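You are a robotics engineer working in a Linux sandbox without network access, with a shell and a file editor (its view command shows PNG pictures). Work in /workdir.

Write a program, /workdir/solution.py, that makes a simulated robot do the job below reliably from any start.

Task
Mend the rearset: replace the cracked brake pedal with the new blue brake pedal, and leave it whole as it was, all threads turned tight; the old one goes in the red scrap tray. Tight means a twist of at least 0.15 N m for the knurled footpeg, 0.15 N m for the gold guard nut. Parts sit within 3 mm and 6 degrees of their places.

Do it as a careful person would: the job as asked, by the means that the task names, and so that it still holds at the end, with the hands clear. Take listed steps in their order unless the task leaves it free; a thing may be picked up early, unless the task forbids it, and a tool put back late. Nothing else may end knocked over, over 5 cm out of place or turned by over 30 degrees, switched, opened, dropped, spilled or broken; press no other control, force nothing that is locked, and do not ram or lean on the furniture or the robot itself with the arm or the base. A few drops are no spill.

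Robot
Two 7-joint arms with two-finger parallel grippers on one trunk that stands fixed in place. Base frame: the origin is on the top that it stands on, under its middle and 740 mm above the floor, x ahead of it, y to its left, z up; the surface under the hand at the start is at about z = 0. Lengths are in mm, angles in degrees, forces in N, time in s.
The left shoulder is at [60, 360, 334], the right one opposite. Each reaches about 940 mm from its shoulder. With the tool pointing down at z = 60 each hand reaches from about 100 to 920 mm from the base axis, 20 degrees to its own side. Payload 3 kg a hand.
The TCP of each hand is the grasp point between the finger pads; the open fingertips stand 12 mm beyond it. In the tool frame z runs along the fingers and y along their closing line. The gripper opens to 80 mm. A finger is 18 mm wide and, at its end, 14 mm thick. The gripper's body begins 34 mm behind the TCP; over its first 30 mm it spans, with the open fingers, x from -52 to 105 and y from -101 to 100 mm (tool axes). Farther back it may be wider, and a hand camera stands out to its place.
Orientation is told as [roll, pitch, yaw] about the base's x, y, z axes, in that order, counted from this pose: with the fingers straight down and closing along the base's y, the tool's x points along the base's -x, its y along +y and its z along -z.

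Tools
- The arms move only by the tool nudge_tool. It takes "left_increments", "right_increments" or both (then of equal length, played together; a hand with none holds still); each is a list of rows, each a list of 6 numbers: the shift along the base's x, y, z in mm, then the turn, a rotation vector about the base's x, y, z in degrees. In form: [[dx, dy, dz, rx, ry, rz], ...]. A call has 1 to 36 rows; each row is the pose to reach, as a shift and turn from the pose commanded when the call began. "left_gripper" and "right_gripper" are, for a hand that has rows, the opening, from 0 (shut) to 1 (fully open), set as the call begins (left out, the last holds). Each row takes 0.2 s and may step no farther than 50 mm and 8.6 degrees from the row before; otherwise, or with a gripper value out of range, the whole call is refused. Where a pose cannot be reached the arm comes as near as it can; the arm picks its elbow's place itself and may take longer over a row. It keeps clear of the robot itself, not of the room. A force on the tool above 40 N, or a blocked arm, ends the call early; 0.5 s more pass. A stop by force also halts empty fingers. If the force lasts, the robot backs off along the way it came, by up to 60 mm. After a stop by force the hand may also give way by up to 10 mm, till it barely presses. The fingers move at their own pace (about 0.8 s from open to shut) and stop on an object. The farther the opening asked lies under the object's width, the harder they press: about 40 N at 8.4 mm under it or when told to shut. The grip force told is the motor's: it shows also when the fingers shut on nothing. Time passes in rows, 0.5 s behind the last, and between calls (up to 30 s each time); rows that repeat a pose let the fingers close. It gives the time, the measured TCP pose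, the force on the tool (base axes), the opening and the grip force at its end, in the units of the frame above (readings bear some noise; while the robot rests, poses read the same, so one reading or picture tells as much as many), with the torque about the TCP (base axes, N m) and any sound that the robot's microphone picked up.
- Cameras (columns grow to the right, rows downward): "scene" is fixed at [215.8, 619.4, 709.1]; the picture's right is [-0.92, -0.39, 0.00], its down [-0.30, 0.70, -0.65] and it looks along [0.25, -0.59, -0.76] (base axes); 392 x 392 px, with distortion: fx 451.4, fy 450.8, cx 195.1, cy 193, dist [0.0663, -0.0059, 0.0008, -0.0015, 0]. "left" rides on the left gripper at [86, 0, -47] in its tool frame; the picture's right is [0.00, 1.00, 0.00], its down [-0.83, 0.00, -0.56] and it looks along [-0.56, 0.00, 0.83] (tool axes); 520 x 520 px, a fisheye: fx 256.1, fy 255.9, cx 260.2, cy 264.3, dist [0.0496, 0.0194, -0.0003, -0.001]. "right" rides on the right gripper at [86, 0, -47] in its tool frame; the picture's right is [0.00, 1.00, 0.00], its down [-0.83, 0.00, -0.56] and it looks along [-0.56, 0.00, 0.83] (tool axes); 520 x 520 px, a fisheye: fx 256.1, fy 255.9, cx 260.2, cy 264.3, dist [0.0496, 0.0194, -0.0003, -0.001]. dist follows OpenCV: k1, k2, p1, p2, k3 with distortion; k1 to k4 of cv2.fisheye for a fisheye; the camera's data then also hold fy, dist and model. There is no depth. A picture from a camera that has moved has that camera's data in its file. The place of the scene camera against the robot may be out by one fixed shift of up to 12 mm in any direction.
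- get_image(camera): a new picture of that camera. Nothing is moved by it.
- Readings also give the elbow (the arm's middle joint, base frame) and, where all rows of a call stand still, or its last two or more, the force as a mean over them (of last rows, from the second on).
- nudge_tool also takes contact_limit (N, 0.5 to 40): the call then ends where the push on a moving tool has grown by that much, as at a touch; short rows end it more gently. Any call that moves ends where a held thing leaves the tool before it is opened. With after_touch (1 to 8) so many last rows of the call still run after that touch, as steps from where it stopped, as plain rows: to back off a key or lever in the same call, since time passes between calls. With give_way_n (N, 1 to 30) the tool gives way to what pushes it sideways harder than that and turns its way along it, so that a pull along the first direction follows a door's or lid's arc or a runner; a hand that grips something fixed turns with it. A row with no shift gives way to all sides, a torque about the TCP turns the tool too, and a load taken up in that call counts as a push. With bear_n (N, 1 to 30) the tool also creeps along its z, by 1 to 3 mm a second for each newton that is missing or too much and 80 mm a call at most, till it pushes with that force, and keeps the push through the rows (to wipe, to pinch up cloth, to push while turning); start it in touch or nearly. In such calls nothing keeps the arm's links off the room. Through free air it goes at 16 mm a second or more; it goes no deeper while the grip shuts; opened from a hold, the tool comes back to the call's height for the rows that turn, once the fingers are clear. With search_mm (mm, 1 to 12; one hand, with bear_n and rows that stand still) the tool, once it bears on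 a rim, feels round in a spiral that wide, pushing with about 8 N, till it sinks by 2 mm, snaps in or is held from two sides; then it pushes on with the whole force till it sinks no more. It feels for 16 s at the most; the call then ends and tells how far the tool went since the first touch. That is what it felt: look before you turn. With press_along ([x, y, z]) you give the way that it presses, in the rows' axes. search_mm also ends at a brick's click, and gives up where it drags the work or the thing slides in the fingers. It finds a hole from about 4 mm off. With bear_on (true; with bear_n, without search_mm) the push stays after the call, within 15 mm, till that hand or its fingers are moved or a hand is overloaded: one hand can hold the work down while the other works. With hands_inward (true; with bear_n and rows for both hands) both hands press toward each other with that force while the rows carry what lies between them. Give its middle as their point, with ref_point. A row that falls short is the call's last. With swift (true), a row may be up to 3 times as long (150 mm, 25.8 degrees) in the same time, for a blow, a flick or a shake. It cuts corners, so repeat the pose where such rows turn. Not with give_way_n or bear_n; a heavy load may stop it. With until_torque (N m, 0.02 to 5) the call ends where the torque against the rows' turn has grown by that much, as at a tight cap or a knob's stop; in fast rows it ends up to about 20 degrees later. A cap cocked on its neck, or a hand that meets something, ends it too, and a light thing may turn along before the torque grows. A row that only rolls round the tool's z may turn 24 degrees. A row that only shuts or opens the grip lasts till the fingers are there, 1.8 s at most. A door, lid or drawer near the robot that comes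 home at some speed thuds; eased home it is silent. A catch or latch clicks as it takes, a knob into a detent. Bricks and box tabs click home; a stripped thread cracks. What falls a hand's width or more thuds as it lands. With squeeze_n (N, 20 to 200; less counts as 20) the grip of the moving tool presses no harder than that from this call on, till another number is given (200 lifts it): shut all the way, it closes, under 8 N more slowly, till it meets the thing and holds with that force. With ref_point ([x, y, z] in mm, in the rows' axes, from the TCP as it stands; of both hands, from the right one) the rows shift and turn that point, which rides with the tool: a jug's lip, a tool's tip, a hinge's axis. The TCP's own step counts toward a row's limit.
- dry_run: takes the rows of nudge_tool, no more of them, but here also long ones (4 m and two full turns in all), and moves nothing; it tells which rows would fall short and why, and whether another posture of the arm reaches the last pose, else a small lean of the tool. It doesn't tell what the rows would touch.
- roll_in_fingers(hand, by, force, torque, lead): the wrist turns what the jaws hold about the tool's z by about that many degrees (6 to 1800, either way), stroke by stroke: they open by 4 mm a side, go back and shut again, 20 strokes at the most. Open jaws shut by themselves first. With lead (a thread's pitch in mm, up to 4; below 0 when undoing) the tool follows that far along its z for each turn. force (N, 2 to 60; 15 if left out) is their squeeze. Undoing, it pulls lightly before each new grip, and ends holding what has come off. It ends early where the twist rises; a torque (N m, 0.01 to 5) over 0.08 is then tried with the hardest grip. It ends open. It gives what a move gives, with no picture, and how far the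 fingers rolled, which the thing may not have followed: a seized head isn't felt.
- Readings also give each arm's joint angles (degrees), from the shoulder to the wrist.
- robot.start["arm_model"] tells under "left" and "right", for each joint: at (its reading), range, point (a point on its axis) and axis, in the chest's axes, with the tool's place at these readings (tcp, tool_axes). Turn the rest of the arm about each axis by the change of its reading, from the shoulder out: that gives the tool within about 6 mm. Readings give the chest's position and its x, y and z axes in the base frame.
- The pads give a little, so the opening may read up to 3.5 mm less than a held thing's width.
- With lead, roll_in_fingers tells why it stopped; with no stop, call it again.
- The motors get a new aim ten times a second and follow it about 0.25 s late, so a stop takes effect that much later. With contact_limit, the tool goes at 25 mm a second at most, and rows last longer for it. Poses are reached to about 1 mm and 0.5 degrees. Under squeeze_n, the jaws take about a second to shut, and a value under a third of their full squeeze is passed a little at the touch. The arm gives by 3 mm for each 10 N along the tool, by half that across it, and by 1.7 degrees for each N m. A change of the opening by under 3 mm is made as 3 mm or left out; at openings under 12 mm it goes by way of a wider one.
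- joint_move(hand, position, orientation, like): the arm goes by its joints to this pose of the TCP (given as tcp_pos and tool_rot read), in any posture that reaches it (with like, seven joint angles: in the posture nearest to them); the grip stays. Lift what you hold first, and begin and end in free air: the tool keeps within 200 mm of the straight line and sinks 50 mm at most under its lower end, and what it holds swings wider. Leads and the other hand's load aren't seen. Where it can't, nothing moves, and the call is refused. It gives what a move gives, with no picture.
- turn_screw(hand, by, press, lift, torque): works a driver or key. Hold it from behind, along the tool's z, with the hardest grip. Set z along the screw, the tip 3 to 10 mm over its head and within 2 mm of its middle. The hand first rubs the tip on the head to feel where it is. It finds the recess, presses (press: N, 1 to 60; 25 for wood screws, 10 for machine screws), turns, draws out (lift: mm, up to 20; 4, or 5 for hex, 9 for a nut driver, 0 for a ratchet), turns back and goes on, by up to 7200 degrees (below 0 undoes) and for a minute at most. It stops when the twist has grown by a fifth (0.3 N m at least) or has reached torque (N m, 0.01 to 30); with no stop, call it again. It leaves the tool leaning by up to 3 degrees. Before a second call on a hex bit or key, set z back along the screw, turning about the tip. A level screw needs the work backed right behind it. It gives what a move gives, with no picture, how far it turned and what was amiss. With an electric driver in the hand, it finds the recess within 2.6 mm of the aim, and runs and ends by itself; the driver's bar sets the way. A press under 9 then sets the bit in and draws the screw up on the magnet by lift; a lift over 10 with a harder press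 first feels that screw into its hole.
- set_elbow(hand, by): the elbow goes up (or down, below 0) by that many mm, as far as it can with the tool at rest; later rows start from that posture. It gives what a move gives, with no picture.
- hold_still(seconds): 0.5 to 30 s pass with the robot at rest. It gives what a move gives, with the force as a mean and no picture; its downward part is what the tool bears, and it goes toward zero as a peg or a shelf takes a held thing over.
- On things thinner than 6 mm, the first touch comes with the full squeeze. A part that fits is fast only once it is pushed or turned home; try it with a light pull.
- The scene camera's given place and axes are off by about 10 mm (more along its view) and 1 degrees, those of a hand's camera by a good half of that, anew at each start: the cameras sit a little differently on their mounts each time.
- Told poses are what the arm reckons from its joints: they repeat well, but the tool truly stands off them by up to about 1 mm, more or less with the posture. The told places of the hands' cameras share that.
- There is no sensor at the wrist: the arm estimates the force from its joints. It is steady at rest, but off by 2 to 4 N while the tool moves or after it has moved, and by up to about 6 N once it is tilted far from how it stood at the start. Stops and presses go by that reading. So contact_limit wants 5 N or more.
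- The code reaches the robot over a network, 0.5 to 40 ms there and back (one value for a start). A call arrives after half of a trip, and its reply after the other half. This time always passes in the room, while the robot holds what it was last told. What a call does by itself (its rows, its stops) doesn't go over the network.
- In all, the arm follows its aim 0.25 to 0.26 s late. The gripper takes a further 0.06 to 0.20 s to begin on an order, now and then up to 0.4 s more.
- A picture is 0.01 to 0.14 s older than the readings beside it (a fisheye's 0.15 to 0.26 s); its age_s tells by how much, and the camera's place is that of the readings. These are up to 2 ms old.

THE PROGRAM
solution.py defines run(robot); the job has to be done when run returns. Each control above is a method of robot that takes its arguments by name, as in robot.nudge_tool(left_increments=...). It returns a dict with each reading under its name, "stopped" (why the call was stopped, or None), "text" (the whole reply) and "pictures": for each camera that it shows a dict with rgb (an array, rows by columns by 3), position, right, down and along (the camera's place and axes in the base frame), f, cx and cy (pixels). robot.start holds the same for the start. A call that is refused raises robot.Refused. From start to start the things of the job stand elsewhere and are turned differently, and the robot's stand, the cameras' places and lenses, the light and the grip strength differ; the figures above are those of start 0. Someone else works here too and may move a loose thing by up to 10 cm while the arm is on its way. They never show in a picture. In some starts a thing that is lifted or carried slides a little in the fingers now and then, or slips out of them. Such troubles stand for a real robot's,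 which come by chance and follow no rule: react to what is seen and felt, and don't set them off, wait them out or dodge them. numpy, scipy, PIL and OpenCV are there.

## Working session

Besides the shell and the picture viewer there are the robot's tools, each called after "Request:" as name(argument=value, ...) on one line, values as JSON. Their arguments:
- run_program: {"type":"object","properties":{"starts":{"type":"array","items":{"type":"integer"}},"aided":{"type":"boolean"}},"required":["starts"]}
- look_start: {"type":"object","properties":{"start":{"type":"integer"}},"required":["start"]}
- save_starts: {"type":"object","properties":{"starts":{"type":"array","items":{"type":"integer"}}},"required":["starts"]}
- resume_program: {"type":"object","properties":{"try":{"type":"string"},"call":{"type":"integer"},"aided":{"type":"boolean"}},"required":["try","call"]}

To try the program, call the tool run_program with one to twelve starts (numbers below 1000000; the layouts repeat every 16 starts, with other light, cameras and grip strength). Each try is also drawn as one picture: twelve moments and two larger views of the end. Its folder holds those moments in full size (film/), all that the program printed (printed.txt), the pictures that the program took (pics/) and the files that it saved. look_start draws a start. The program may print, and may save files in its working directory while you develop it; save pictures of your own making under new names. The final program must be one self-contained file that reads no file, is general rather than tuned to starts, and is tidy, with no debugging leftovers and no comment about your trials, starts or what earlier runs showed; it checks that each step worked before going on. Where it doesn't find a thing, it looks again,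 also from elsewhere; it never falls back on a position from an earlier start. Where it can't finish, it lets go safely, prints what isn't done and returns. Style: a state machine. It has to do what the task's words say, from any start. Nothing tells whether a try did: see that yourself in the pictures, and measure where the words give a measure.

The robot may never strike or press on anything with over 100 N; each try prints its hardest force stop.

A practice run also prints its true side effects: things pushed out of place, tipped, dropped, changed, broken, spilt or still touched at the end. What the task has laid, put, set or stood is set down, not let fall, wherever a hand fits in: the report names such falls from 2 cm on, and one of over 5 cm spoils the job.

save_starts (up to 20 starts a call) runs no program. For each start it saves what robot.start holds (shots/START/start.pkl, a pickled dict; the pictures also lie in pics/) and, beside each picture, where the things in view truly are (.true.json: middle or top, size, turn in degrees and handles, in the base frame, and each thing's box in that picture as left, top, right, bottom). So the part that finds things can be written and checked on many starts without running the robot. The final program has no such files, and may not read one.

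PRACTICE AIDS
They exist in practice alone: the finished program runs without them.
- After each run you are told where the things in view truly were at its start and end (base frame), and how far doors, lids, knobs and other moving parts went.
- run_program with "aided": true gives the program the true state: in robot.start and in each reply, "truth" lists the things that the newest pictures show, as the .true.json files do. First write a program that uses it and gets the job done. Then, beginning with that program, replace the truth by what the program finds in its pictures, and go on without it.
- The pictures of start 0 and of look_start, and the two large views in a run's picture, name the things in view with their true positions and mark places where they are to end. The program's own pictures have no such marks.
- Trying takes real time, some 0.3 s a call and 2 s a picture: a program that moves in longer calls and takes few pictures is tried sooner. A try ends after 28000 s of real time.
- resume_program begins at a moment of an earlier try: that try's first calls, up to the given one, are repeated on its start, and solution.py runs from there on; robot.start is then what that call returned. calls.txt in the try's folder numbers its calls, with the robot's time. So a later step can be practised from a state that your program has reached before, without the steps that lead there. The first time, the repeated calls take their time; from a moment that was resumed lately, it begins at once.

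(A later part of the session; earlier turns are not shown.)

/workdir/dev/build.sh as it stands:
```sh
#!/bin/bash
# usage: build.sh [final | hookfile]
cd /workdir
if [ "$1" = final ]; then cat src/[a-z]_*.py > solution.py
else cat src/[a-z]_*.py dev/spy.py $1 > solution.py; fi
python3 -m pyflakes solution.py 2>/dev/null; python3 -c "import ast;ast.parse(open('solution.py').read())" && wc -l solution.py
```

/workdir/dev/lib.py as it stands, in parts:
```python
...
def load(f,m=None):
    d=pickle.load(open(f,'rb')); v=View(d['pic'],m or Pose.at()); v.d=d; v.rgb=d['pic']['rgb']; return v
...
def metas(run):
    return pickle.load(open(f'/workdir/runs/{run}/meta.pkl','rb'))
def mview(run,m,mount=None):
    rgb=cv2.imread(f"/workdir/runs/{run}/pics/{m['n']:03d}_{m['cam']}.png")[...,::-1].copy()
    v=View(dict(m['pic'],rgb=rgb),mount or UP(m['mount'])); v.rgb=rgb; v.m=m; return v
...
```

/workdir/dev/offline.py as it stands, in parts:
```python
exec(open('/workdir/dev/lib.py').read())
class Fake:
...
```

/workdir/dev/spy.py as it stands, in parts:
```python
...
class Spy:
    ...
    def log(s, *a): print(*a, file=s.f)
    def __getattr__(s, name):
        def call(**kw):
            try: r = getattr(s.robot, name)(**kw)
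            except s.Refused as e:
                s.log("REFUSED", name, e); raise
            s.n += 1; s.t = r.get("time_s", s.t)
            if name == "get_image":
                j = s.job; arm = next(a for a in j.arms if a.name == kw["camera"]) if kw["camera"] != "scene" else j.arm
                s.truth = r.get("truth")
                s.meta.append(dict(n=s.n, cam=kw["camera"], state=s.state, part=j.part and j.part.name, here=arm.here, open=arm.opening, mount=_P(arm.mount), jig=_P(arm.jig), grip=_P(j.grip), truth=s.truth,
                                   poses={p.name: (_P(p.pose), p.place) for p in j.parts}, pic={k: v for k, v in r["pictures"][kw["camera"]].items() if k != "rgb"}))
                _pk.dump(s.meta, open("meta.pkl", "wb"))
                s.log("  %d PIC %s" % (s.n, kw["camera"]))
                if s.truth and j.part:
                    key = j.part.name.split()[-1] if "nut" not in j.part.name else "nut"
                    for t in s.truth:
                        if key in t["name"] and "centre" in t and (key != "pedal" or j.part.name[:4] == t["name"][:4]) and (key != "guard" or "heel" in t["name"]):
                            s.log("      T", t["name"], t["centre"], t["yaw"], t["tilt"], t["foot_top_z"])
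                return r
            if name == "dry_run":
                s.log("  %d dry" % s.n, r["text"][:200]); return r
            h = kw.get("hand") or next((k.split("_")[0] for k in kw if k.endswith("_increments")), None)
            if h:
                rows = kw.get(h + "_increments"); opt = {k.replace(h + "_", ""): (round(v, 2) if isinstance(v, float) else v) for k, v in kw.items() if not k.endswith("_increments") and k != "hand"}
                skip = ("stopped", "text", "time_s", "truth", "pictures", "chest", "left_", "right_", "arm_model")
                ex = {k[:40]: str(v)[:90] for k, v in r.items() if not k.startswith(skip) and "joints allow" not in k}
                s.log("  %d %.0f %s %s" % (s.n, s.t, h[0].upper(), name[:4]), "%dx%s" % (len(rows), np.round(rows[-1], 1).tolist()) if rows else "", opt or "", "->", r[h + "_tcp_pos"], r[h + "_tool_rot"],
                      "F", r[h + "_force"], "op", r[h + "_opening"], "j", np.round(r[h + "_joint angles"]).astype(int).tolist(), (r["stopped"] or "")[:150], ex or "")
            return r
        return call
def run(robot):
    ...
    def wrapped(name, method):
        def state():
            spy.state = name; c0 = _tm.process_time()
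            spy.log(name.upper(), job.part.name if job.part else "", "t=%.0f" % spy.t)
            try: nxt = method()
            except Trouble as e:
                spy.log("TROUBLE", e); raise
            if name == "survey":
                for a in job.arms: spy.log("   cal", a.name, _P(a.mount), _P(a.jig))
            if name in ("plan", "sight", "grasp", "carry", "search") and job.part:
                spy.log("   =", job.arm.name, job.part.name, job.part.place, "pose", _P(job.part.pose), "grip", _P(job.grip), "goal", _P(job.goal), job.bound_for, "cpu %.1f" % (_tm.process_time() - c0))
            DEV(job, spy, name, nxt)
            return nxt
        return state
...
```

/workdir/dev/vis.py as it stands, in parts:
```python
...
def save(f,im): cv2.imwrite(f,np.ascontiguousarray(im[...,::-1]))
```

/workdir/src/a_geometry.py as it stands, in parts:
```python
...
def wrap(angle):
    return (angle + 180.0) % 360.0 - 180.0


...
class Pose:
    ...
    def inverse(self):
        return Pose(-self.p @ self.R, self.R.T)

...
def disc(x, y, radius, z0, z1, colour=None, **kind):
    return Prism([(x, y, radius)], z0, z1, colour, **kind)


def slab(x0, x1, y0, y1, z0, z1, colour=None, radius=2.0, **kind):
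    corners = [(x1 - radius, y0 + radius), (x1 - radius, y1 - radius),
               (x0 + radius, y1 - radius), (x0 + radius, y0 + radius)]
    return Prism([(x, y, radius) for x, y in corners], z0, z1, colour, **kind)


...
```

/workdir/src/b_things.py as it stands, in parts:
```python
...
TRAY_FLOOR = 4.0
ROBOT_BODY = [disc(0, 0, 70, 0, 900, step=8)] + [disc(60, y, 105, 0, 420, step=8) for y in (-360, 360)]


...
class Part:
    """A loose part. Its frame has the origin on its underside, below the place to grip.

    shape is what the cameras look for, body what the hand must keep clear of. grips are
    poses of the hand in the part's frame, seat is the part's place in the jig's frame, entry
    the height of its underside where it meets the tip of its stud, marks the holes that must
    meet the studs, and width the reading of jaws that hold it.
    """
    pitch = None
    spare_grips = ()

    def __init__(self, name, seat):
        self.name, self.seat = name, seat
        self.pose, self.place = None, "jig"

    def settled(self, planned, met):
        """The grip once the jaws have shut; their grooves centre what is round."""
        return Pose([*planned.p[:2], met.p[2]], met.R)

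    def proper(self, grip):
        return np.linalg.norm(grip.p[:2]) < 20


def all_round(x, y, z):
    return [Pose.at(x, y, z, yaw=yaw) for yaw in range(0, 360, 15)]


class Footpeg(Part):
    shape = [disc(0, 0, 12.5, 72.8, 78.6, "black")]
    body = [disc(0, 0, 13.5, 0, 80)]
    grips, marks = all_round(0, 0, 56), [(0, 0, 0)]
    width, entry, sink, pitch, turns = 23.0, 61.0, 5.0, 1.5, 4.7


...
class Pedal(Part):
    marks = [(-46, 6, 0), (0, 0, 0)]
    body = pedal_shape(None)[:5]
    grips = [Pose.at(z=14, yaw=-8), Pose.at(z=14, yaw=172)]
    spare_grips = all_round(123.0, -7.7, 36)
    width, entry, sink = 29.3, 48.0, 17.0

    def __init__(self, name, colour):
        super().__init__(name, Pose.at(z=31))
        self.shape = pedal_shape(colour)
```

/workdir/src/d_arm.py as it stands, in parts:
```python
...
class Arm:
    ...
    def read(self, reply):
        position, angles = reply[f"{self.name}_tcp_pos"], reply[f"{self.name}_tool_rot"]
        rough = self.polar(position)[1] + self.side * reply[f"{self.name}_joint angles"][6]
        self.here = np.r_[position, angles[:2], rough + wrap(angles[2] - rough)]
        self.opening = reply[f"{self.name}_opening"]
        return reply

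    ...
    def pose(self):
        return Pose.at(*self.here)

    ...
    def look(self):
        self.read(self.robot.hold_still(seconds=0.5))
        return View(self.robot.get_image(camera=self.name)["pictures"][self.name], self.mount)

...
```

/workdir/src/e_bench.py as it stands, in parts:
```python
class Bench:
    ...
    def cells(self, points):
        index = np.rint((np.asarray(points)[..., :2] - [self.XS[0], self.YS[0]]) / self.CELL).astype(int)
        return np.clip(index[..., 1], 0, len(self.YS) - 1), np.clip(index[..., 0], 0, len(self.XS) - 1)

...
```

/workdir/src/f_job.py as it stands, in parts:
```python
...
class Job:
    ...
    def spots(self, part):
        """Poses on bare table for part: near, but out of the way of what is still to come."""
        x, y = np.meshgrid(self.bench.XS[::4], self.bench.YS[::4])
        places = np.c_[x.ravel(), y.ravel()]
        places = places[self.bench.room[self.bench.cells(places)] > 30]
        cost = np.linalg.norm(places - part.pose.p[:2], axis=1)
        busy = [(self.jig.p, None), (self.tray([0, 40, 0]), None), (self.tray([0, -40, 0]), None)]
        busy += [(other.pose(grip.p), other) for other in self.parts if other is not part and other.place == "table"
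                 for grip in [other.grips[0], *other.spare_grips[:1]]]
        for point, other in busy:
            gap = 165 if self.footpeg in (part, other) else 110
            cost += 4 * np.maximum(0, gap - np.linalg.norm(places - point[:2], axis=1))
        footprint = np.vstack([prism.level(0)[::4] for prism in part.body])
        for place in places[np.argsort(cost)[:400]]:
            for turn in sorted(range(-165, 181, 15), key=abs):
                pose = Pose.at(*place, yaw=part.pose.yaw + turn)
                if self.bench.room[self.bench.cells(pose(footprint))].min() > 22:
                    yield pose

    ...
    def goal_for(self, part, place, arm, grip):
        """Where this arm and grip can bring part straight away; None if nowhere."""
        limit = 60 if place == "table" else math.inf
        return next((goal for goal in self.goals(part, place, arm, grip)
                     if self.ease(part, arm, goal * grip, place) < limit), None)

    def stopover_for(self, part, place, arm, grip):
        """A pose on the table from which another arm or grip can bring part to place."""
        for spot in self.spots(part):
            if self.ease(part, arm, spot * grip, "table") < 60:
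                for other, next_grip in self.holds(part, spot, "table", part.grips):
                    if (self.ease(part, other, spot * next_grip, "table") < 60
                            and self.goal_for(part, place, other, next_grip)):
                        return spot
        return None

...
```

```bash
cd /workdir && python3 - <<'EOF'
s=open('dev/lib.py').read()
s=s.replace('''    return pickle.load(open(f'/workdir/runs/{run}/meta.pkl','rb'))
''','''    M=pickle.load(open(f'/workdir/runs/{run}/meta.pkl','rb'))
    fs=sorted((f for f in glob.glob(f'/workdir/runs/{run}/pics/*.png') if not os.path.basename(f).startswith('000')),key=lambda f:int(os.path.basename(f).split('_')[0]))
    for m,f in zip(M,fs[-len(M):]): m['file']=f
    return M
''').replace('''f"/workdir/runs/{run}/pics/{m['n']:03d}_{m['cam']}.png"''',"m['file']")
open('dev/lib.py','w').write(s)
EOF
rm /tmp/m.png; python3 dev/offline.py $(cd runs; ls -d 012_start* | sort -V)
```

```text
start0 1s 183 L:fog>ta r452/502 tw-90/-109 z142 | L:gu1>ta r423/626 tw-90/66 z101 | L:gu2>ta r464/492 tw-90/-109 z97 | L:hed>ta r402/506 tw6/44 z111 | L:crl>tr r452/377 tw3/-121 z96 | L:bll>ji r674/452 tw42/3 z87 | L:hed>ji r506/402 tw44/6 z111 | L:gu2>ji r492/464 tw-105/90 z101 | L:gu1>ji r626/423 tw81/90 z101 | L:fog>ji r502/452 tw82/90 z142
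start1 2s 239 L:fog>ta r362/504 tw-90/-102 z131 | R:gu1>ta r518/532 tw-90/-36 z100 | R:gu2>ta r472/398 tw-90/-53 z107 | R:hed>ta r496/503 tw-31/20 z256 | R:crl>tr r433/687 tw-38/-125 z96 | L:bll>ta r605/553 tw-58/-52 z51 | L:bll>ji r543/362 tw133/2 z87 | R:hed>ji r503/496 tw20/-31 z256 | R:gu2>ji r398/472 tw12/90 z107 | R:gu1>ji r532/518 tw-18/90 z101 | R:fog>ji r460/433 tw96/90 z142
start2 2s 186 L:fog>ta r459/592 tw-90/-101 z131 | L:gu1>ta r413/481 tw-90/129 z100 | L:gu2>ta r459/726 tw-90/-86 z97 | L:hed>ta r401/490 tw20/-102 z101 | L:crl>tr r459/335 tw16/-105 z96 | L:bll>ji r748/459 tw-140/16 z87 | L:hed>ji r490/401 tw-102/20 z105 | L:gu2>ji r726/459 tw20/90 z101 | L:gu1>ji r481/413 tw128/90 z101 | L:fog>ji r592/459 tw88/90 z133
start3 2s 237 L:fog>ta r453/582 tw-90/-19 z131 | L:gu1>ta r411/596 tw-90/89 z101 | L:gu2>ta r456/367 tw-90/131 z126 | R:hed>ta r410/474 tw-19/81 z101 | R:crl>tr r352/607 tw-23/-116 z96 | L:bll>ji r681/453 tw-26/13 z87 | R:hed>ji r474/410 tw81/-19 z105 | L:gu2>ji r367/456 tw130/90 z146 | L:gu1>ji r596/411 tw99/90 z101 | L:fog>ji r582/453 tw2/90 z133
start5 1s 229 L:fog>ta r374/500 tw-90/-61 z131 | R:gu1>ta r502/636 tw-90/-108 z97 | R:gu2>ta r459/446 tw-90/-102 z97 | R:hed>ta r478/490 tw-27/105 z101 | R:crl>tr r416/671 tw-32/-121 z96 | R:bll>ji r335/416 tw-84/-32 z96 | R:hed>ji r490/478 tw105/-27 z105 | R:gu2>ji r446/459 tw-91/90 z101 | R:gu1>ji r636/502 tw-115/90 z101 | L:fog>ji r500/374 tw-59/90 z133
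start6 1s 218 L:fog>ta r421/502 tw-90/132 z131 | L:gu1>ta r368/407 tw-90/63 z97 | L:gu2>ta r416/496 tw-90/128 z97 | L:hed>ta r361/386 tw25/-86 z101 | R:crl>tr r380/604 tw-17/61 z96 | L:bll>ji r630/421 tw-38/21 z87 | L:hed>ji r386/361 tw-86/25 z105 | L:gu2>ji r496/416 tw119/90 z101 | L:gu1>ji r407/368 tw66/90 z101 | L:fog>ji r502/421 tw86/90 z133
start8 1s 219 L:fog>ta r490/561 tw-90/-106 z142 | L:gu1>ta r439/496 tw-90/128 z100 | L:gu2>ta r487/724 tw-90/115 z97 | L:hed>ta r430/427 tw24/71 z101 | L:crl>tr r490/340 tw19/-101 z96 | R:bll>ji r373/334 tw-95/-12 z96 | R:hed>ji r696/387 tw85/-10 z105 | R:gu2>ji r440/388 tw-42/90 z101 | L:gu1>ji r496/439 tw131/90 z101 | L:fog>ji r561/490 tw85/90 z142
start9 1s 71 L:fog>ta r506/530 tw-90/-93 z142 | L:gu1>ta r465/519 tw-90/-118 z97 | L:gu2>ta r510/556 tw-90/88 z97 | TROUBLE there is no clear way
start10 1s 66 R:fog>ta r460/533 tw-90/-73 z142 | R:gu1>ta r545/492 tw-90/100 z100 | R:gu2>ta r502/696 tw-90/-112 z97 | TROUBLE no hand can bring the heel guard to the table
start12 1s 257 L:fog>ta r396/517 tw-90/121 z131 | L:gu1>ta r365/461 tw-90/39 z97 | L:gu2>ta r406/582 tw-90/-109 z97 | R:hed>ta r469/474 tw-26/78 z101 | R:crl>tr r408/665 tw-31/-121 z96 | L:bll>ta r728/720 tw85/121 z51 | L:bll>ji r693/396 tw123/6 z87 | R:hed>ji r474/469 tw78/-26 z105 | L:gu2>ji r582/406 tw32/90 z101 | L:gu1>ji r461/365 tw41/90 z101 | L:fog>ji r517/396 tw90/90 z133
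start13 1s 53 L:fog>ta r441/530 tw-90/-107 z142 | L:gu1>ta r401/475 tw-90/67 z97 | TROUBLE there is no clear way
start14 1s 258 L:fog>ta r393/504 tw-90/134 z142 | L:gu1>ta r365/484 tw-90/9 z97 | L:gu2>ta r405/579 tw-90/-122 z97 | R:hed>ta r456/490 tw-33/97 z101 | R:crl>tr r393/636 tw-39/47 z96 | L:bll>ji r654/393 tw-38/3 z87 | R:hed>ji r490/456 tw97/-33 z105 | L:gu2>ji r579/405 tw17/90 z101 | L:gu1>ji r484/365 tw8/90 z101 | L:fog>ji r504/393 tw86/90 z142
```

View /tmp/m.png

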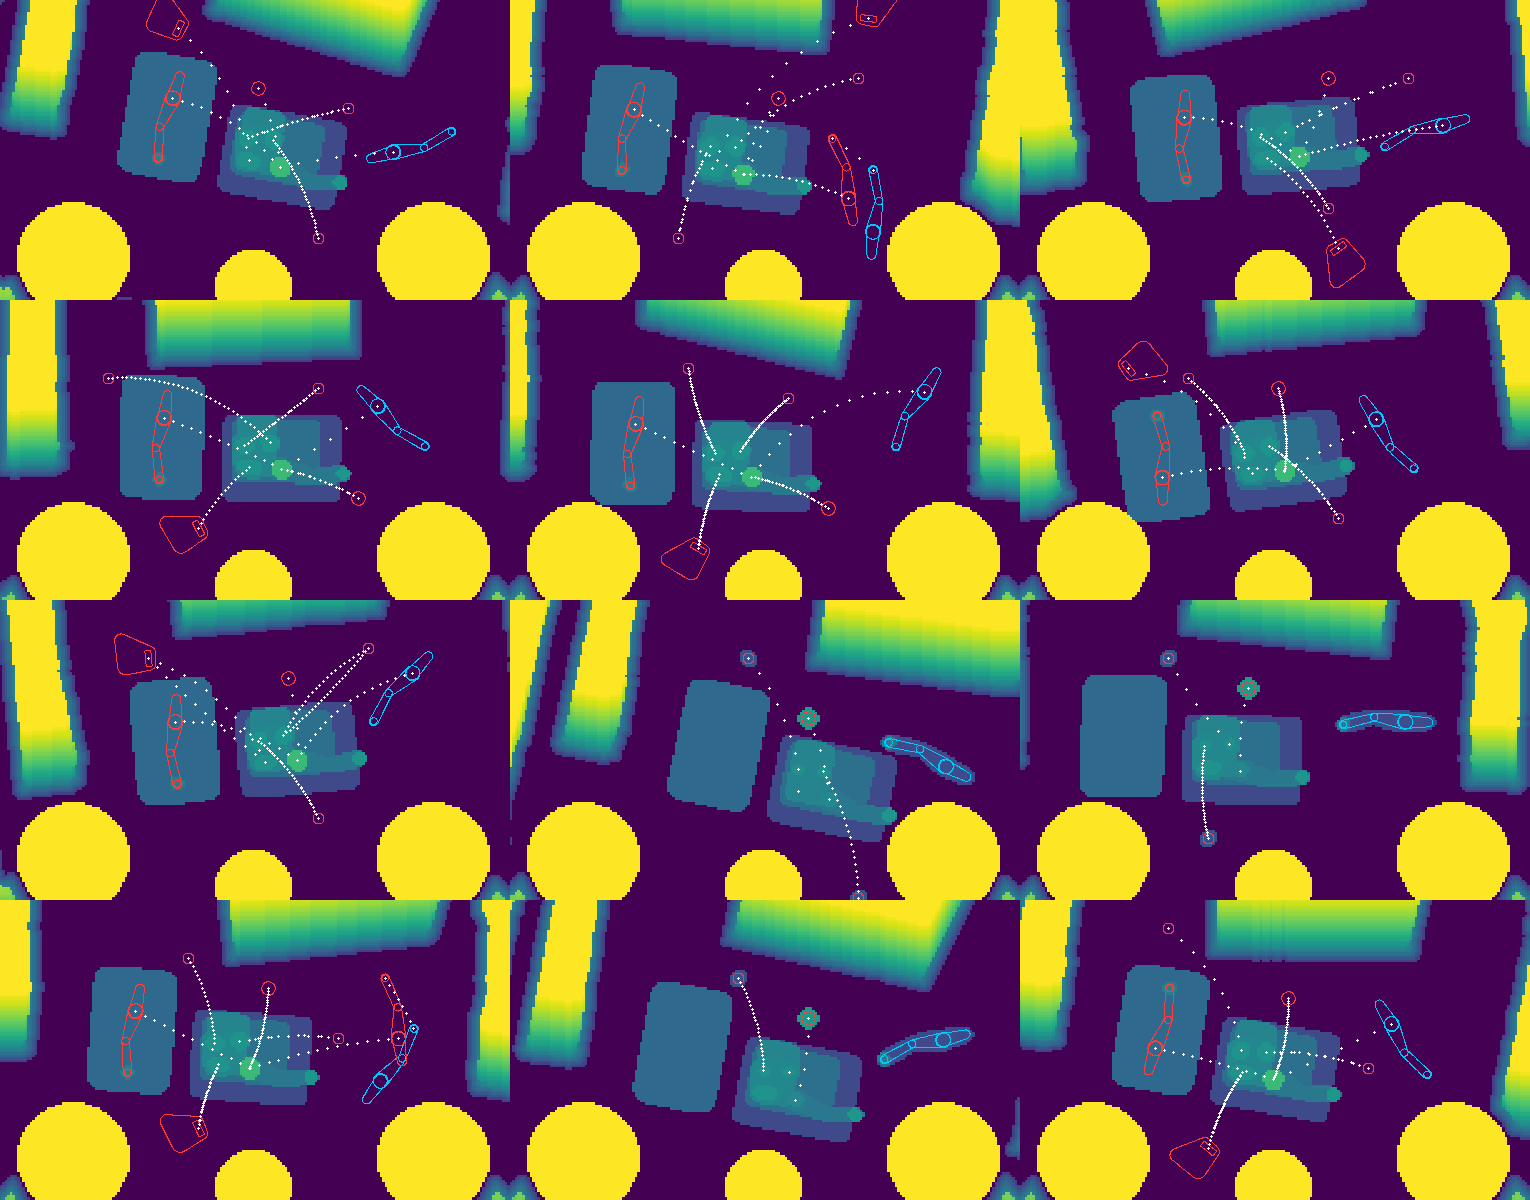

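```bash
cd /workdir && ls runs/012_start9/film && python3 -c "
from PIL import Image
import glob
fs=sorted(glob.glob('runs/012_start9/film/*'))
im=Image.open(fs[-1]); print(im.size)
a=Image.open('runs/012_start9/pics/023_right.png').rotate(180) if glob.glob('runs/012_start9/pics/023_right.png') else im
o=Image.new('RGB',(im.width+520,max(im.height,520))); o.paste(im,(0,0)); o.paste(a,(im.width,0)); o.save('/tmp/m.png')"
```

```text
00_0s.png
01_9s.png
02_19s.png
03_27s.png
04_33s.png
05_46s.png
06_54s.png
07_65s.png
08_72s.png
09_78s.png
10_89s.png
11_94s.png
(640, 400)
```

View /tmp/m.png

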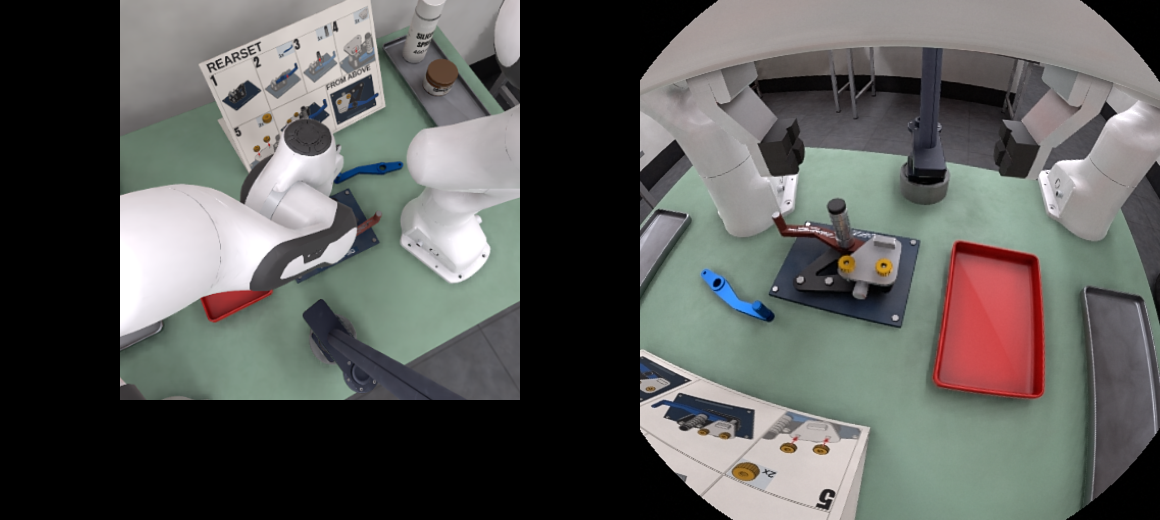

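```bash
cd /workdir && python3 - <<'EOF'
s=open('src/b_things.py').read()
s=s.replace('''ROBOT_BODY = [disc(0, 0, 70, 0, 900, step=8)] + [disc(60, y, 105, 0, 420, step=8) for y in (-360, 360)]
''','''ROBOT_BODY = [disc(0, 0, 62, 0, 900, step=8)] + [
    prism for y in (-360, 360) for prism in (disc(60, y, 78, 0, 420, step=8), slab(-100, 60, y - 100, y + 100, 0, 100))]
''')
open('src/b_things.py','w').write(s)
s=open('src/f_job.py').read()
a=s.index("        places = places[self.bench.room"); b=s.index("        footprint = ")
s=s[:a]+'''        places = places[(self.bench.room[self.bench.cells(places)] > 30) & (places[:, 0] > 110)]
        cost = np.linalg.norm(places - part.pose.p[:2], axis=1)
        busy = [(np.zeros(3), 190), (self.jig.p, part.gap)]
        busy += [(self.tray([0, y, 0]), part.gap) for y in (-40, 40)]
        busy += [(other.pose(grip.p), max(part.gap, other.gap)) for other in self.parts
                 if other is not part and other.place == "table" for grip in [other.grips[0], *other.spare_grips[:1]]]
        for point, gap in busy:
            cost += 4 * np.maximum(0, gap - np.linalg.norm(places - point[:2], axis=1))
'''+s[b:]
s=s.replace('limit = 60 if place == "table" else math.inf','limit = 100 if place == "table" else math.inf').replace('"table") < 60','"table") < 100')
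open('src/f_job.py','w').write(s)
s=open('src/b_things.py').read()
s=s.replace("    pitch = None\n","    pitch, gap = None, 60.0\n").replace("    grips, marks = all_round(0, 0, 56), [(0, 0, 0)]\n","    grips, marks, gap = all_round(0, 0, 56), [(0, 0, 0)], 160.0\n").replace("    spare_grips = all_round(123.0, -7.7, 36)\n","    spare_grips, gap = all_round(123.0, -7.7, 36), 100.0\n")
open('src/b_things.py','w').write(s)
EOF
python3 dev/offline.py $(cd runs; ls -d 012_start* | sort -V) | cut -c1-420
```

```text
start0 1s 166 L:fog>ta r452/517 tw-90/-107 z142 | L:gu1>ta r423/626 tw-90/-129 z101 | L:gu2>ta r464/514 tw-90/-21 z97 | L:hed>ta r402/573 tw6/14 z107 | L:crl>tr r452/377 tw3/-121 z96 | L:bll>ji r674/452 tw42/3 z87 | L:hed>ji r573/402 tw14/6 z107 | L:gu2>ji r514/464 tw133/90 z101 | L:gu1>ji r626/423 tw81/90 z101 | L:fog>ji r517/452 tw84/90 z142
start1 1s 235 L:fog>ta r362/419 tw-90/-112 z142 | R:gu1>ta r518/496 tw-90/-121 z100 | R:gu2>ta r472/417 tw-90/-102 z97 | R:hed>ta r496/362 tw-31/-2 z101 | R:crl>tr r433/687 tw-38/-125 z96 | L:bll>ta r605/529 tw-88/-76 z51 | L:bll>ji r533/362 tw139/2 z87 | R:hed>ji r362/496 tw-2/-31 z105 | R:gu2>ji r417/472 tw53/90 z101 | R:gu1>ji r496/518 tw-133/90 z101 | R:fog>ji r552/433 tw88/90 z142
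start2 1s 178 L:fog>ta r459/576 tw-90/-102 z131 | L:gu1>ta r413/481 tw-90/144 z100 | L:gu2>ta r459/539 tw-90/-97 z97 | L:hed>ta r401/602 tw20/24 z107 | L:crl>tr r459/335 tw16/-105 z96 | L:bll>ji r748/459 tw-140/16 z87 | L:hed>ji r602/401 tw24/20 z107 | L:gu2>ji r539/459 tw70/90 z101 | L:gu1>ji r481/413 tw128/90 z101 | L:fog>ji r576/459 tw87/90 z133
start3 1s 197 L:fog>ta r453/533 tw-90/119 z142 | L:gu1>ta r411/496 tw-90/129 z98 | L:gu2>ta r456/556 tw-90/-8 z97 | L:hed>ta r397/642 tw17/-124 z107 | L:crl>tr r453/334 tw13/-111 z96 | L:bll>ji r681/453 tw-26/13 z87 | L:hed>ji r642/397 tw-124/17 z107 | L:gu2>ji r556/456 tw6/90 z101 | L:gu1>ji r496/411 tw125/90 z101 | L:fog>ji r533/453 tw79/90 z142
start5 1s 188 L:fog>ta r374/446 tw-90/-110 z142 | R:gu1>ta r502/536 tw-90/-121 z100 | R:gu2>ta r459/391 tw-90/-68 z97 | R:hed>ta r478/338 tw-27/-21 z101 | R:crl>tr r416/671 tw-32/-121 z96 | R:bll>ji r335/416 tw-84/-32 z96 | R:hed>ji r338/478 tw-21/-27 z105 | R:gu2>ji r391/459 tw-87/90 z101 | R:gu1>ji r536/502 tw52/90 z101 | R:fog>ji r520/416 tw111/90 z142
start6 0s 197 L:fog>ta r421/446 tw-90/-111 z142 | L:gu1>ta r368/580 tw-90/-121 z101 | L:gu2>ta r416/496 tw-90/-22 z97 | L:hed>ta r361/563 tw25/-64 z107 | R:crl>tr r380/604 tw-17/61 z96 | L:bll>ji r630/421 tw-38/21 z87 | L:hed>ji r563/361 tw-64/25 z107 | L:gu2>ji r496/416 tw119/90 z101 | L:gu1>ji r580/368 tw92/90 z101 | L:fog>ji r446/421 tw82/90 z142
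start8 0s 205 L:fog>ta r490/576 tw-90/-105 z131 | L:gu1>ta r439/478 tw-90/70 z97 | L:gu2>ta r487/481 tw-90/138 z97 | L:hed>ta r430/536 tw24/-48 z101 | L:crl>tr r490/340 tw19/-101 z96 | R:bll>ji r373/334 tw-95/-12 z96 | L:hed>ji r536/430 tw-48/24 z105 | L:gu2>ji r481/487 tw128/90 z101 | L:gu1>ji r478/439 tw73/90 z101 | L:fog>ji r576/490 tw87/90 z133
start9 1s 195 L:fog>ta r506/530 tw-90/-108 z142 | L:gu1>ta r465/490 tw-90/-118 z97 | L:gu2>ta r510/560 tw-90/-44 z126 | L:hed>ta r451/472 tw16/50 z111 | L:crl>tr r506/386 tw12/-108 z96 | L:bll>ta r653/523 tw-85/-29 z196 | L:bll>ji r644/506 tw-129/12 z246 | L:hed>ji r472/451 tw50/16 z111 | L:gu2>ji r560/510 tw15/90 z107 | L:gu1>ji r490/465 tw72/90 z101 | L:fog>ji r530/506 tw91/90 z142
start10 1s 224 R:fog>ta r460/548 tw-90/-74 z142 | R:gu1>ta r545/496 tw-90/-120 z100 | R:gu2>ta r502/553 tw-90/-36 z100 | R:hed>ta r521/724 tw-27/78 z101 | R:crl>tr r460/714 tw-33/-122 z96 | R:bll>ta r347/345 tw-93/-71 z51 | L:bll>ji r644/344 tw-135/4 z87 | R:hed>ji r724/521 tw78/-27 z105 | R:gu2>ji r553/502 tw-26/90 z101 | R:gu1>ji r496/545 tw-113/90 z101 | R:fog>ji r548/460 tw81/90 z142
start12 1s 246 L:fog>ta r396/536 tw-90/-115 z131 | L:gu1>ta r365/455 tw-90/58 z97 | L:gu2>ta r406/496 tw-90/-4 z100 | R:hed>ta r469/496 tw-26/80 z101 | R:crl>tr r408/665 tw-31/-121 z96 | L:bll>ta r728/678 tw85/111 z51 | L:bll>ji r631/396 tw113/6 z87 | R:hed>ji r496/469 tw80/-26 z105 | L:gu2>ji r496/406 tw2/90 z101 | L:gu1>ji r455/365 tw59/90 z101 | L:fog>ji r536/396 tw94/90 z133
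start13 1s 181 L:fog>ta r441/513 tw-90/-108 z142 | L:gu1>ta r401/462 tw-90/35 z97 | L:gu2>ta r446/444 tw-90/-111 z97 | L:hed>ta r386/435 tw14/42 z101 | L:crl>tr r441/334 tw11/-115 z96 | L:bll>ji r757/441 tw-140/11 z87 | L:hed>ji r435/386 tw42/14 z105 | L:gu2>ji r444/446 tw-100/90 z101 | L:gu1>ji r462/401 tw58/90 z101 | L:fog>ji r513/441 tw76/90 z142
start14 1s 245 L:fog>ta r393/524 tw-90/-101 z131 | L:gu1>ta r365/472 tw-90/12 z97 | L:gu2>ta r405/579 tw-90/-92 z97 | R:hed>ta r456/516 tw-33/134 z101 | R:crl>tr r393/636 tw-39/47 z96 | L:bll>ji r654/393 tw-38/3 z87 | R:hed>ji r516/456 tw134/-33 z105 | L:gu2>ji r579/405 tw17/90 z101 | L:gu1>ji r472/365 tw26/90 z101 | L:fog>ji r524/393 tw90/90 z133
```

View /tmp/m.png

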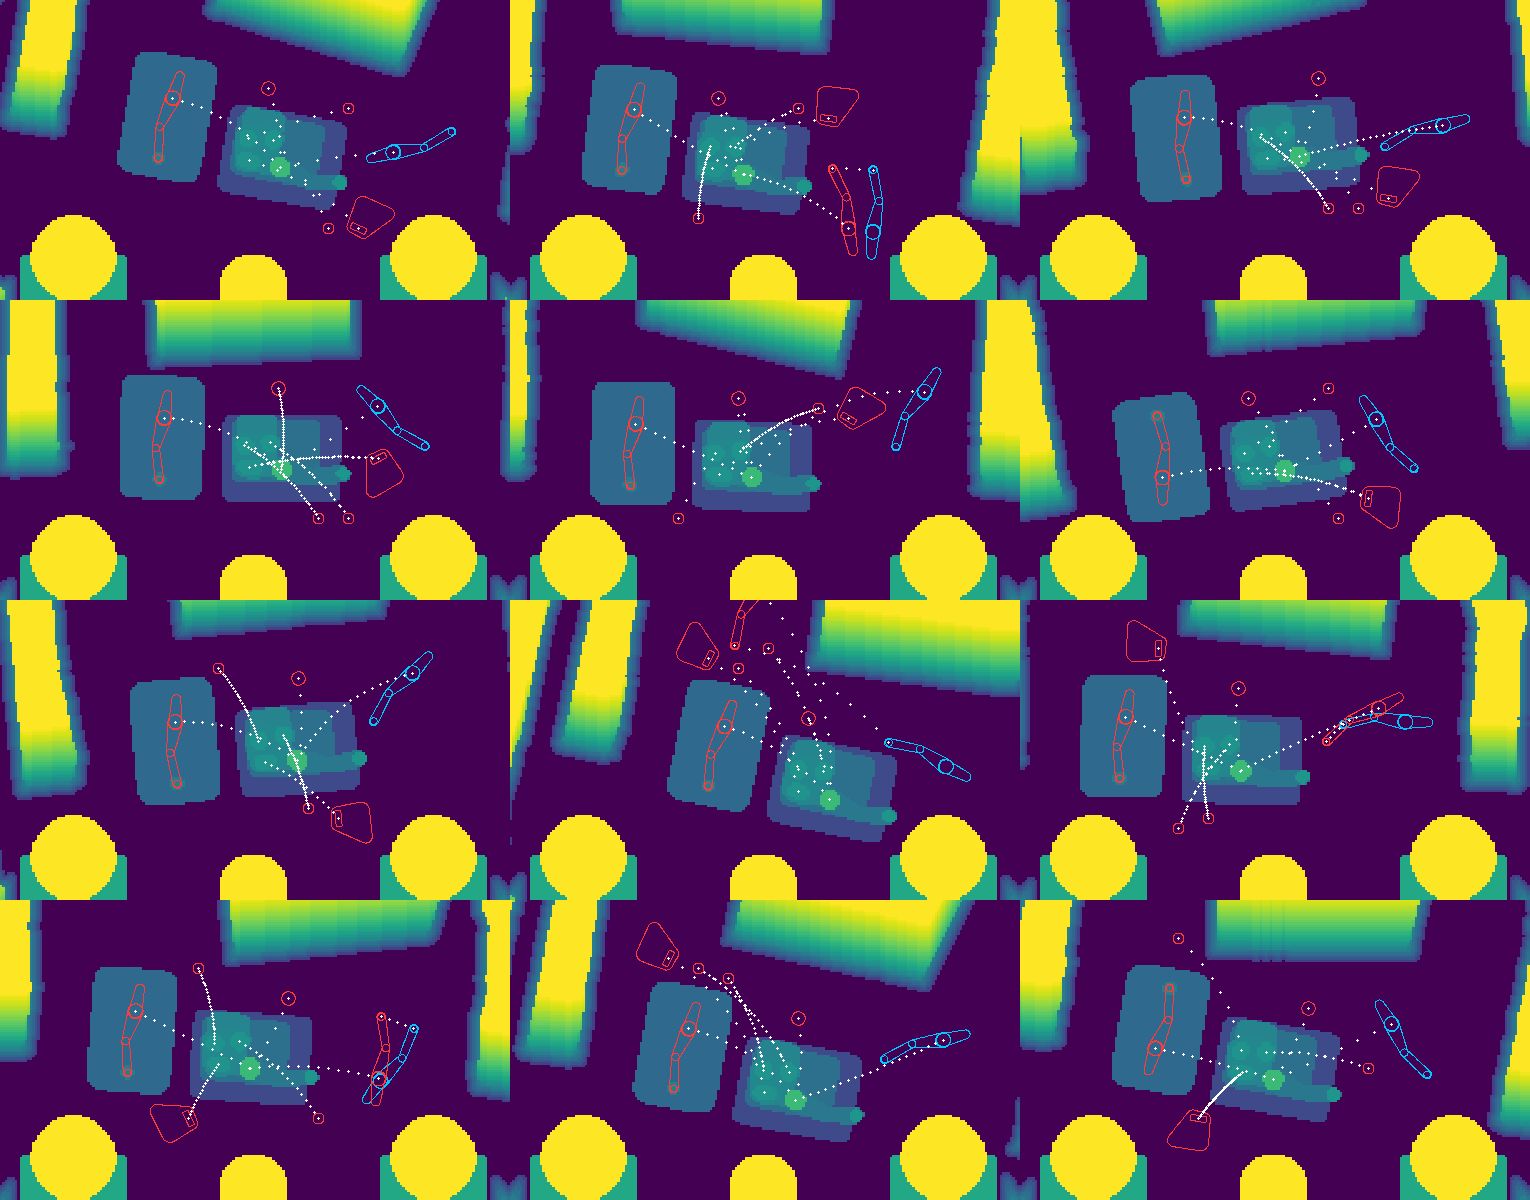

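```bash
cd /workdir && python3 - <<'EOF'
s=open('dev/spy.py').read()
a=s.index("                if s.truth and j.part:"); b=s.index("                return r\n            if name == \"dry_run\"")
s=s[:a]+s[b:]
s=s.replace('''            s.n += 1; s.t = r.get("time_s", s.t)
''','''            s.n += 1; s.t = r.get("time_s", s.t); s.truth = r.get("truth") or s.truth
''')
s=s.replace('''    def __getattr__(s, name):''','''    def true(s):
        j = s.job
        if not (s.truth and j.part): return
        key = {"footpeg": "footpeg", "heel guard": "heel", "cracked pedal": "cracked", "blue pedal": "blue"}.get(j.part.name, "nut")
        for t in s.truth:
            if key in t["name"] and "centre" in t:
                s.log("      T", key, t["centre"], t["yaw"], "tilt", t["tilt"], t["foot_top_z"], "inhand", j.arm.pose.inverse()(t["centre"]).round(1), round(wrap(t["yaw"] - j.arm.here[5]), 1))
    def __getattr__(s, name):''')
s=s.replace('''                spy.log("TROUBLE", e); raise''','''                spy.log("TROUBLE", e); spy.true(); raise''')
s=s.replace("            DEV(job, spy, name, nxt)\n","            if name != 'plan': spy.true()\n            DEV(job, spy, name, nxt)\n")
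open('dev/spy.py','w').write(s)
EOF
cat > /tmp/hook2.py <<'EOF'
def DEV(job, spy, name, nxt):
    if name in ("lift", "carry", "mount", "recover"): job.arm.look()
EOF
dev/build.sh /tmp/hook2.py
```

```text
1051 solution.py
```

Request:
run_program(starts=[0,1,5,9,10,13], aided=true)

```text
start 0: the program ran to its end; ended at 638 s after 151 calls; force stops 0; side effects: rs guard is still touched; picture: runs/013_start0/film.png
truly, at the start (base frame, mm): blue brake pedal middle [283.0, -316.0, 23.0], turned -67.0 degrees; heel guard middle [277.0, -8.0, 64.0], turned -100.0 degrees; knurled footpeg middle [241.0, -54.0, 87.0], turned -100.0 degrees; gold guard nut middle [299.0, 11.0, 66.0], turned -100.0 degrees; gold guard nut middle [296.0, -39.0, 66.0], turned -100.0 degrees; cracked brake pedal middle [230.0, -91.0, 53.0], turned -100.0 degrees; red scrap tray top [342.0, 172.0, 4.0], turned -100.0 degrees; awning degreaser can middle [714.0, 349.0, 107.0], turned -100.0 degrees; awning silicone spray can middle [545.0, -596.0, 107.0], turned -100.0 degrees; steel drip pan middle [542.0, 380.0, 10.0], turned -100.0 degrees; rearset leaflet middle [573.0, -127.0, 133.0], turned -107.0 degrees; awning copper paste tin middle [426.0, -580.0, 34.0], turned -100.0 degrees; red scrap tray middle [342.0, 172.0, 15.0], turned -100.0 degrees
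truly, at the end (base frame, mm): blue brake pedal middle [283.0, -316.0, 23.0], turned -67.0 degrees; heel guard middle [164.0, -205.0, 98.0], turned -113.0 degrees; knurled footpeg middle [401.0, -30.0, 40.0], turned 143.0 degrees; gold guard nut middle [360.0, -191.0, 8.0], turned -123.0 degrees; gold guard nut middle [120.0, -150.0, 8.0], turned 141.0 degrees; cracked brake pedal middle [230.0, -91.0, 53.0], turned -100.0 degrees; red scrap tray top [342.0, 172.0, 4.0], turned -100.0 degrees; awning silicone spray can middle [545.0, -596.0, 107.0], turned -100.0 degrees; awning copper paste tin middle [426.0, -580.0, 34.0], turned -100.0 degrees; red scrap tray middle [342.0, 172.0, 15.0], turned -100.0 degrees; rearset leaflet middle [573.0, -127.0, 133.0], turned -107.0 degrees; steel drip pan middle [373.0, -565.0, 10.0], turned -100.0 degrees
carry: the left arm can't reach its aim
Not done: heel guard to the table, cracked pedal to the tray, blue pedal to the jig, heel guard to the jig, guard nut 2 to the jig, guard nut 1 to the jig, footpeg to the jig
sim 638 real 750 calls 151

start 1: the program ran to its end; ended at 119 s after 73 calls; force stops 1, the hardest at 50 N; side effects: rs peg is still touched; picture: runs/013_start1/film.png
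truly, at the start (base frame, mm): blue brake pedal middle [152.0, -222.0, 23.0], turned 4.0 degrees; heel guard middle [262.0, 86.0, 64.0], turned -98.0 degrees; knurled footpeg middle [228.0, 39.0, 87.0], turned -98.0 degrees; gold guard nut middle [284.0, 106.0, 66.0], turned -98.0 degrees; gold guard nut middle [283.0, 56.0, 66.0], turned -98.0 degrees; cracked brake pedal middle [219.0, 1.0, 53.0], turned -98.0 degrees; red scrap tray top [320.0, 269.0, 4.0], turned -98.0 degrees; awning degreaser can middle [685.0, 461.0, 107.0], turned -98.0 degrees; steel drip pan middle [511.0, 485.0, 10.0], turned -98.0 degrees; rearset leaflet middle [584.0, 71.0, 133.0], turned -96.0 degrees; awning silicone spray can middle [555.0, -490.0, 107.0], turned -98.0 degrees; red scrap tray middle [320.0, 269.0, 15.0], turned -98.0 degrees; awning copper paste tin middle [435.0, -479.0, 34.0], turned -98.0 degrees
truly, at the end (base frame, mm): blue brake pedal middle [152.0, -222.0, 23.0], turned 4.0 degrees; heel guard middle [262.0, 86.0, 64.0], turned -98.0 degrees; knurled footpeg middle [228.0, 39.0, 88.0], turned 81.0 degrees; gold guard nut middle [284.0, 106.0, 66.0], turned -98.0 degrees; gold guard nut middle [283.0, 56.0, 66.0], turned -98.0 degrees; cracked brake pedal middle [219.0, 1.0, 53.0], turned -97.0 degrees; red scrap tray top [320.0, 269.0, 4.0], turned -98.0 degrees; red scrap tray middle [320.0, 269.0, 15.0], turned -98.0 degrees; rearset leaflet middle [584.0, 71.0, 133.0], turned -96.0 degrees; awning silicone spray can middle [555.0, -490.0, 107.0], turned -98.0 degrees; awning copper paste tin middle [435.0, -479.0, 34.0], turned -98.0 degrees
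unscrew: the footpeg doesn't come off: the force on the tool passed its limit at 50 N (the readings are from after the stop); the commanded pose is now the measured one
Not done: footpeg to the table, guard nut 1 to the table, guard nut 2 to the table, heel guard to the table, cracked pedal to the tray, blue pedal to the jig, heel guard to the jig, guard nut 2 to the jig, guard nut 1 to the jig, footpeg to the jig
sim 119 real 113 calls 73

start 5: the program ran to its end; ended at 857 s after 315 calls; force stops 0; side effects: rs pedal is still touched; picture: runs/013_start5/film.png
truly, at the start (base frame, mm): blue brake pedal middle [359.0, -304.0, 23.0], turned 156.0 degrees; heel guard middle [252.0, 73.0, 64.0], turned -92.0 degrees; knurled footpeg middle [222.0, 23.0, 87.0], turned -92.0 degrees; gold guard nut middle [271.0, 95.0, 66.0], turned -92.0 degrees; gold guard nut middle [275.0, 45.0, 66.0], turned -92.0 degrees; cracked brake pedal middle [217.0, -15.0, 53.0], turned -92.0 degrees; red scrap tray top [291.0, 261.0, 4.0], turned -92.0 degrees; rearset leaflet middle [563.0, 24.0, 133.0], turned -104.0 degrees; awning degreaser can middle [635.0, 488.0, 107.0], turned -92.0 degrees; awning silicone spray can middle [599.0, -472.0, 107.0], turned -92.0 degrees; red scrap tray middle [291.0, 261.0, 15.0], turned -92.0 degrees
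truly, at the end (base frame, mm): blue brake pedal middle [220.0, -19.0, 79.0], turned -91.0 degrees; heel guard middle [353.0, -194.0, 10.0], turned -122.0 degrees; knurled footpeg middle [380.0, 50.0, 40.0], turned 138.0 degrees; gold guard nut middle [140.0, 169.0, 8.0], turned 73.0 degrees; gold guard nut middle [359.0, -111.0, 8.0], turned 84.0 degrees; cracked brake pedal middle [291.0, 260.0, 27.0], turned 179.0 degrees; red scrap tray top [291.0, 261.0, 4.0], turned -92.0 degrees; red scrap tray middle [291.0, 261.0, 15.0], turned -92.0 degrees; rearset leaflet middle [563.0, 24.0, 133.0], turned -104.0 degrees; steel drip pan middle [460.0, 494.0, 10.0], turned -92.0 degrees
mount: the blue pedal doesn't go over its stud
Not done: blue pedal to the jig, heel guard to the jig, guard nut 2 to the jig, guard nut 1 to the jig, footpeg to the jig
sim 857 real 1158 calls 315

start 9: the program ran to its end; ended at 431 s after 109 calls; force stops 0; side effects: none; picture: runs/013_start9/film.png
truly, at the start (base frame, mm): blue brake pedal middle [258.0, -330.0, 23.0], turned 71.0 degrees; heel guard middle [214.0, -89.0, 64.0], turned -102.0 degrees; knurled footpeg middle [176.0, -133.0, 87.0], turned -102.0 degrees; gold guard nut middle [237.0, -70.0, 66.0], turned -102.0 degrees; gold guard nut middle [232.0, -120.0, 66.0], turned -102.0 degrees; cracked brake pedal middle [164.0, -170.0, 53.0], turned -102.0 degrees; red scrap tray top [285.0, 90.0, 4.0], turned -102.0 degrees; awning silicone spray can middle [464.0, -684.0, 107.0], turned -102.0 degrees; awning copper paste tin middle [345.0, -664.0, 34.0], turned -102.0 degrees; steel drip pan middle [292.0, -648.0, 10.0], turned -102.0 degrees; rearset leaflet middle [503.0, -305.0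, 133.0], turned -98.0 degrees; red scrap tray middle [285.0, 90.0, 15.0], turned -102.0 degrees; awning degreaser can middle [662.0, 255.0, 107.0], turned -102.0 degrees
truly, at the end (base frame, mm): blue brake pedal middle [258.0, -330.0, 23.0], turned 71.0 degrees; heel guard middle [214.0, -89.0, 64.0], turned -102.0 degrees; knurled footpeg middle [340.0, -91.0, 40.0], turned 165.0 degrees; gold guard nut middle [463.0, -60.0, 8.0], turned -75.0 degrees; gold guard nut middle [232.0, -120.0, 66.0], turned -102.0 degrees; cracked brake pedal middle [164.0, -170.0, 53.0], turned -102.0 degrees; red scrap tray top [285.0, 90.0, 4.0], turned -102.0 degrees; red scrap tray middle [285.0, 90.0, 15.0], turned -102.0 degrees; steel drip pan middle [491.0, 291.0, 10.0], turned -102.0 degrees; awning silicone spray can middle [464.0, -684.0, 107.0], turned -102.0 degrees; rearset leaflet middle [503.0, -306.0, 133.0], turned -98.0 degrees; awning copper paste tin middle [345.0, -664.0, 34.0], turned -102.0 degrees; steel drip pan middle [292.0, -648.0, 10.0], turned -102.0 degrees
carry: the left arm was stopped: stopped in row 15 (left hand): the held thing left the tool; the commanded pose is now the measured one
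Not done: guard nut 1 to the table, guard nut 2 to the table, heel guard to the table, cracked pedal to the tray, blue pedal to the jig, heel guard to the jig, guard nut 2 to the jig, guard nut 1 to the jig, footpeg to the jig
sim 431 real 512 calls 109

start 10: the program ran to its end; ended at 629 s after 137 calls; force stops 0; side effects: rs nut2 is still touched; picture: runs/013_start10/film.png
truly, at the start (base frame, mm): blue brake pedal middle [332.0, -225.0, 23.0], turned 96.0 degrees; heel guard middle [265.0, 115.0, 64.0], turned -92.0 degrees; knurled footpeg middle [235.0, 65.0, 87.0], turned -92.0 degrees; gold guard nut middle [284.0, 137.0, 66.0], turned -92.0 degrees; gold guard nut middle [288.0, 87.0, 66.0], turned -92.0 degrees; cracked brake pedal middle [229.0, 27.0, 53.0], turned -92.0 degrees; red scrap tray top [305.0, 302.0, 4.0], turned -92.0 degrees; rearset leaflet middle [577.0, -32.0, 133.0], turned -97.0 degrees; red scrap tray middle [305.0, 302.0, 15.0], turned -92.0 degrees; awning degreaser can middle [649.0, 528.0, 107.0], turned -92.0 degrees; steel drip pan middle [474.0, 536.0, 10.0], turned -92.0 degrees; awning silicone spray can middle [610.0, -431.0, 107.0], turned -92.0 degrees
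truly, at the end (base frame, mm): blue brake pedal middle [332.0, -225.0, 23.0], turned 96.0 degrees; heel guard middle [265.0, 115.0, 64.0], turned -92.0 degrees; knurled footpeg middle [401.0, 71.0, 40.0], turned -172.0 degrees; gold guard nut middle [141.0, 130.0, 8.0], turned 73.0 degrees; gold guard nut middle [135.0, 185.0, 91.0], turned 176.0 degrees; cracked brake pedal middle [229.0, 27.0, 53.0], turned -92.0 degrees; red scrap tray top [305.0, 302.0, 4.0], turned -92.0 degrees; red scrap tray middle [305.0, 302.0, 15.0], turned -92.0 degrees; awning degreaser can middle [649.0, 528.0, 107.0], turned -92.0 degrees; steel drip pan middle [474.0, 536.0, 10.0], turned -92.0 degrees
carry: the right arm can't reach its aim
Not done: guard nut 2 to the table, heel guard to the table, cracked pedal to the tray, blue pedal to the jig, heel guard to the jig, guard nut 2 to the jig, guard nut 1 to the jig, footpeg to the jig
sim 629 real 759 calls 137

start 13: the program ran to its end; ended at 1242 s after 334 calls; force stops 0; side effects: none; picture: runs/013_start13/film.png
truly, at the start (base frame, mm): blue brake pedal middle [286.0, -322.0, 23.0], turned 112.0 degrees; heel guard middle [213.0, -19.0, 64.0], turned -101.0 degrees; knurled footpeg middle [176.0, -64.0, 87.0], turned -101.0 degrees; gold guard nut middle [235.0, 0.0, 66.0], turned -101.0 degrees; gold guard nut middle [232.0, -51.0, 66.0], turned -101.0 degrees; cracked brake pedal middle [165.0, -101.0, 53.0], turned -101.0 degrees; red scrap tray top [280.0, 160.0, 4.0], turned -101.0 degrees; rearset leaflet middle [532.0, -141.0, 133.0], turned -103.0 degrees; awning silicone spray can middle [474.0, -610.0, 107.0], turned -101.0 degrees; awning degreaser can middle [654.0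, 333.0, 107.0], turned -101.0 degrees; awning copper paste tin middle [355.0, -592.0, 34.0], turned -101.0 degrees; steel drip pan middle [302.0, -577.0, 10.0], turned -101.0 degrees
truly, at the end (base frame, mm): blue brake pedal middle [164.0, -101.0, 53.0], turned -101.0 degrees; heel guard middle [212.0, -19.0, 64.0], turned -101.0 degrees; knurled footpeg middle [176.0, -64.0, 87.0], turned 115.0 degrees; gold guard nut middle [235.0, 0.0, 66.0], turned -139.0 degrees; gold guard nut middle [232.0, -51.0, 66.0], turned -102.0 degrees; cracked brake pedal middle [282.0, 160.0, 27.0], turned 170.0 degrees; red scrap tray top [280.0, 160.0, 4.0], turned -101.0 degrees; awning silicone spray can middle [474.0, -610.0, 107.0], turned -101.0 degrees; awning copper paste tin middle [355.0, -592.0, 34.0], turned -101.0 degrees; steel drip pan middle [302.0, -577.0, 10.0], turned -101.0 degrees
sim 1242 real 1724 calls 334
```

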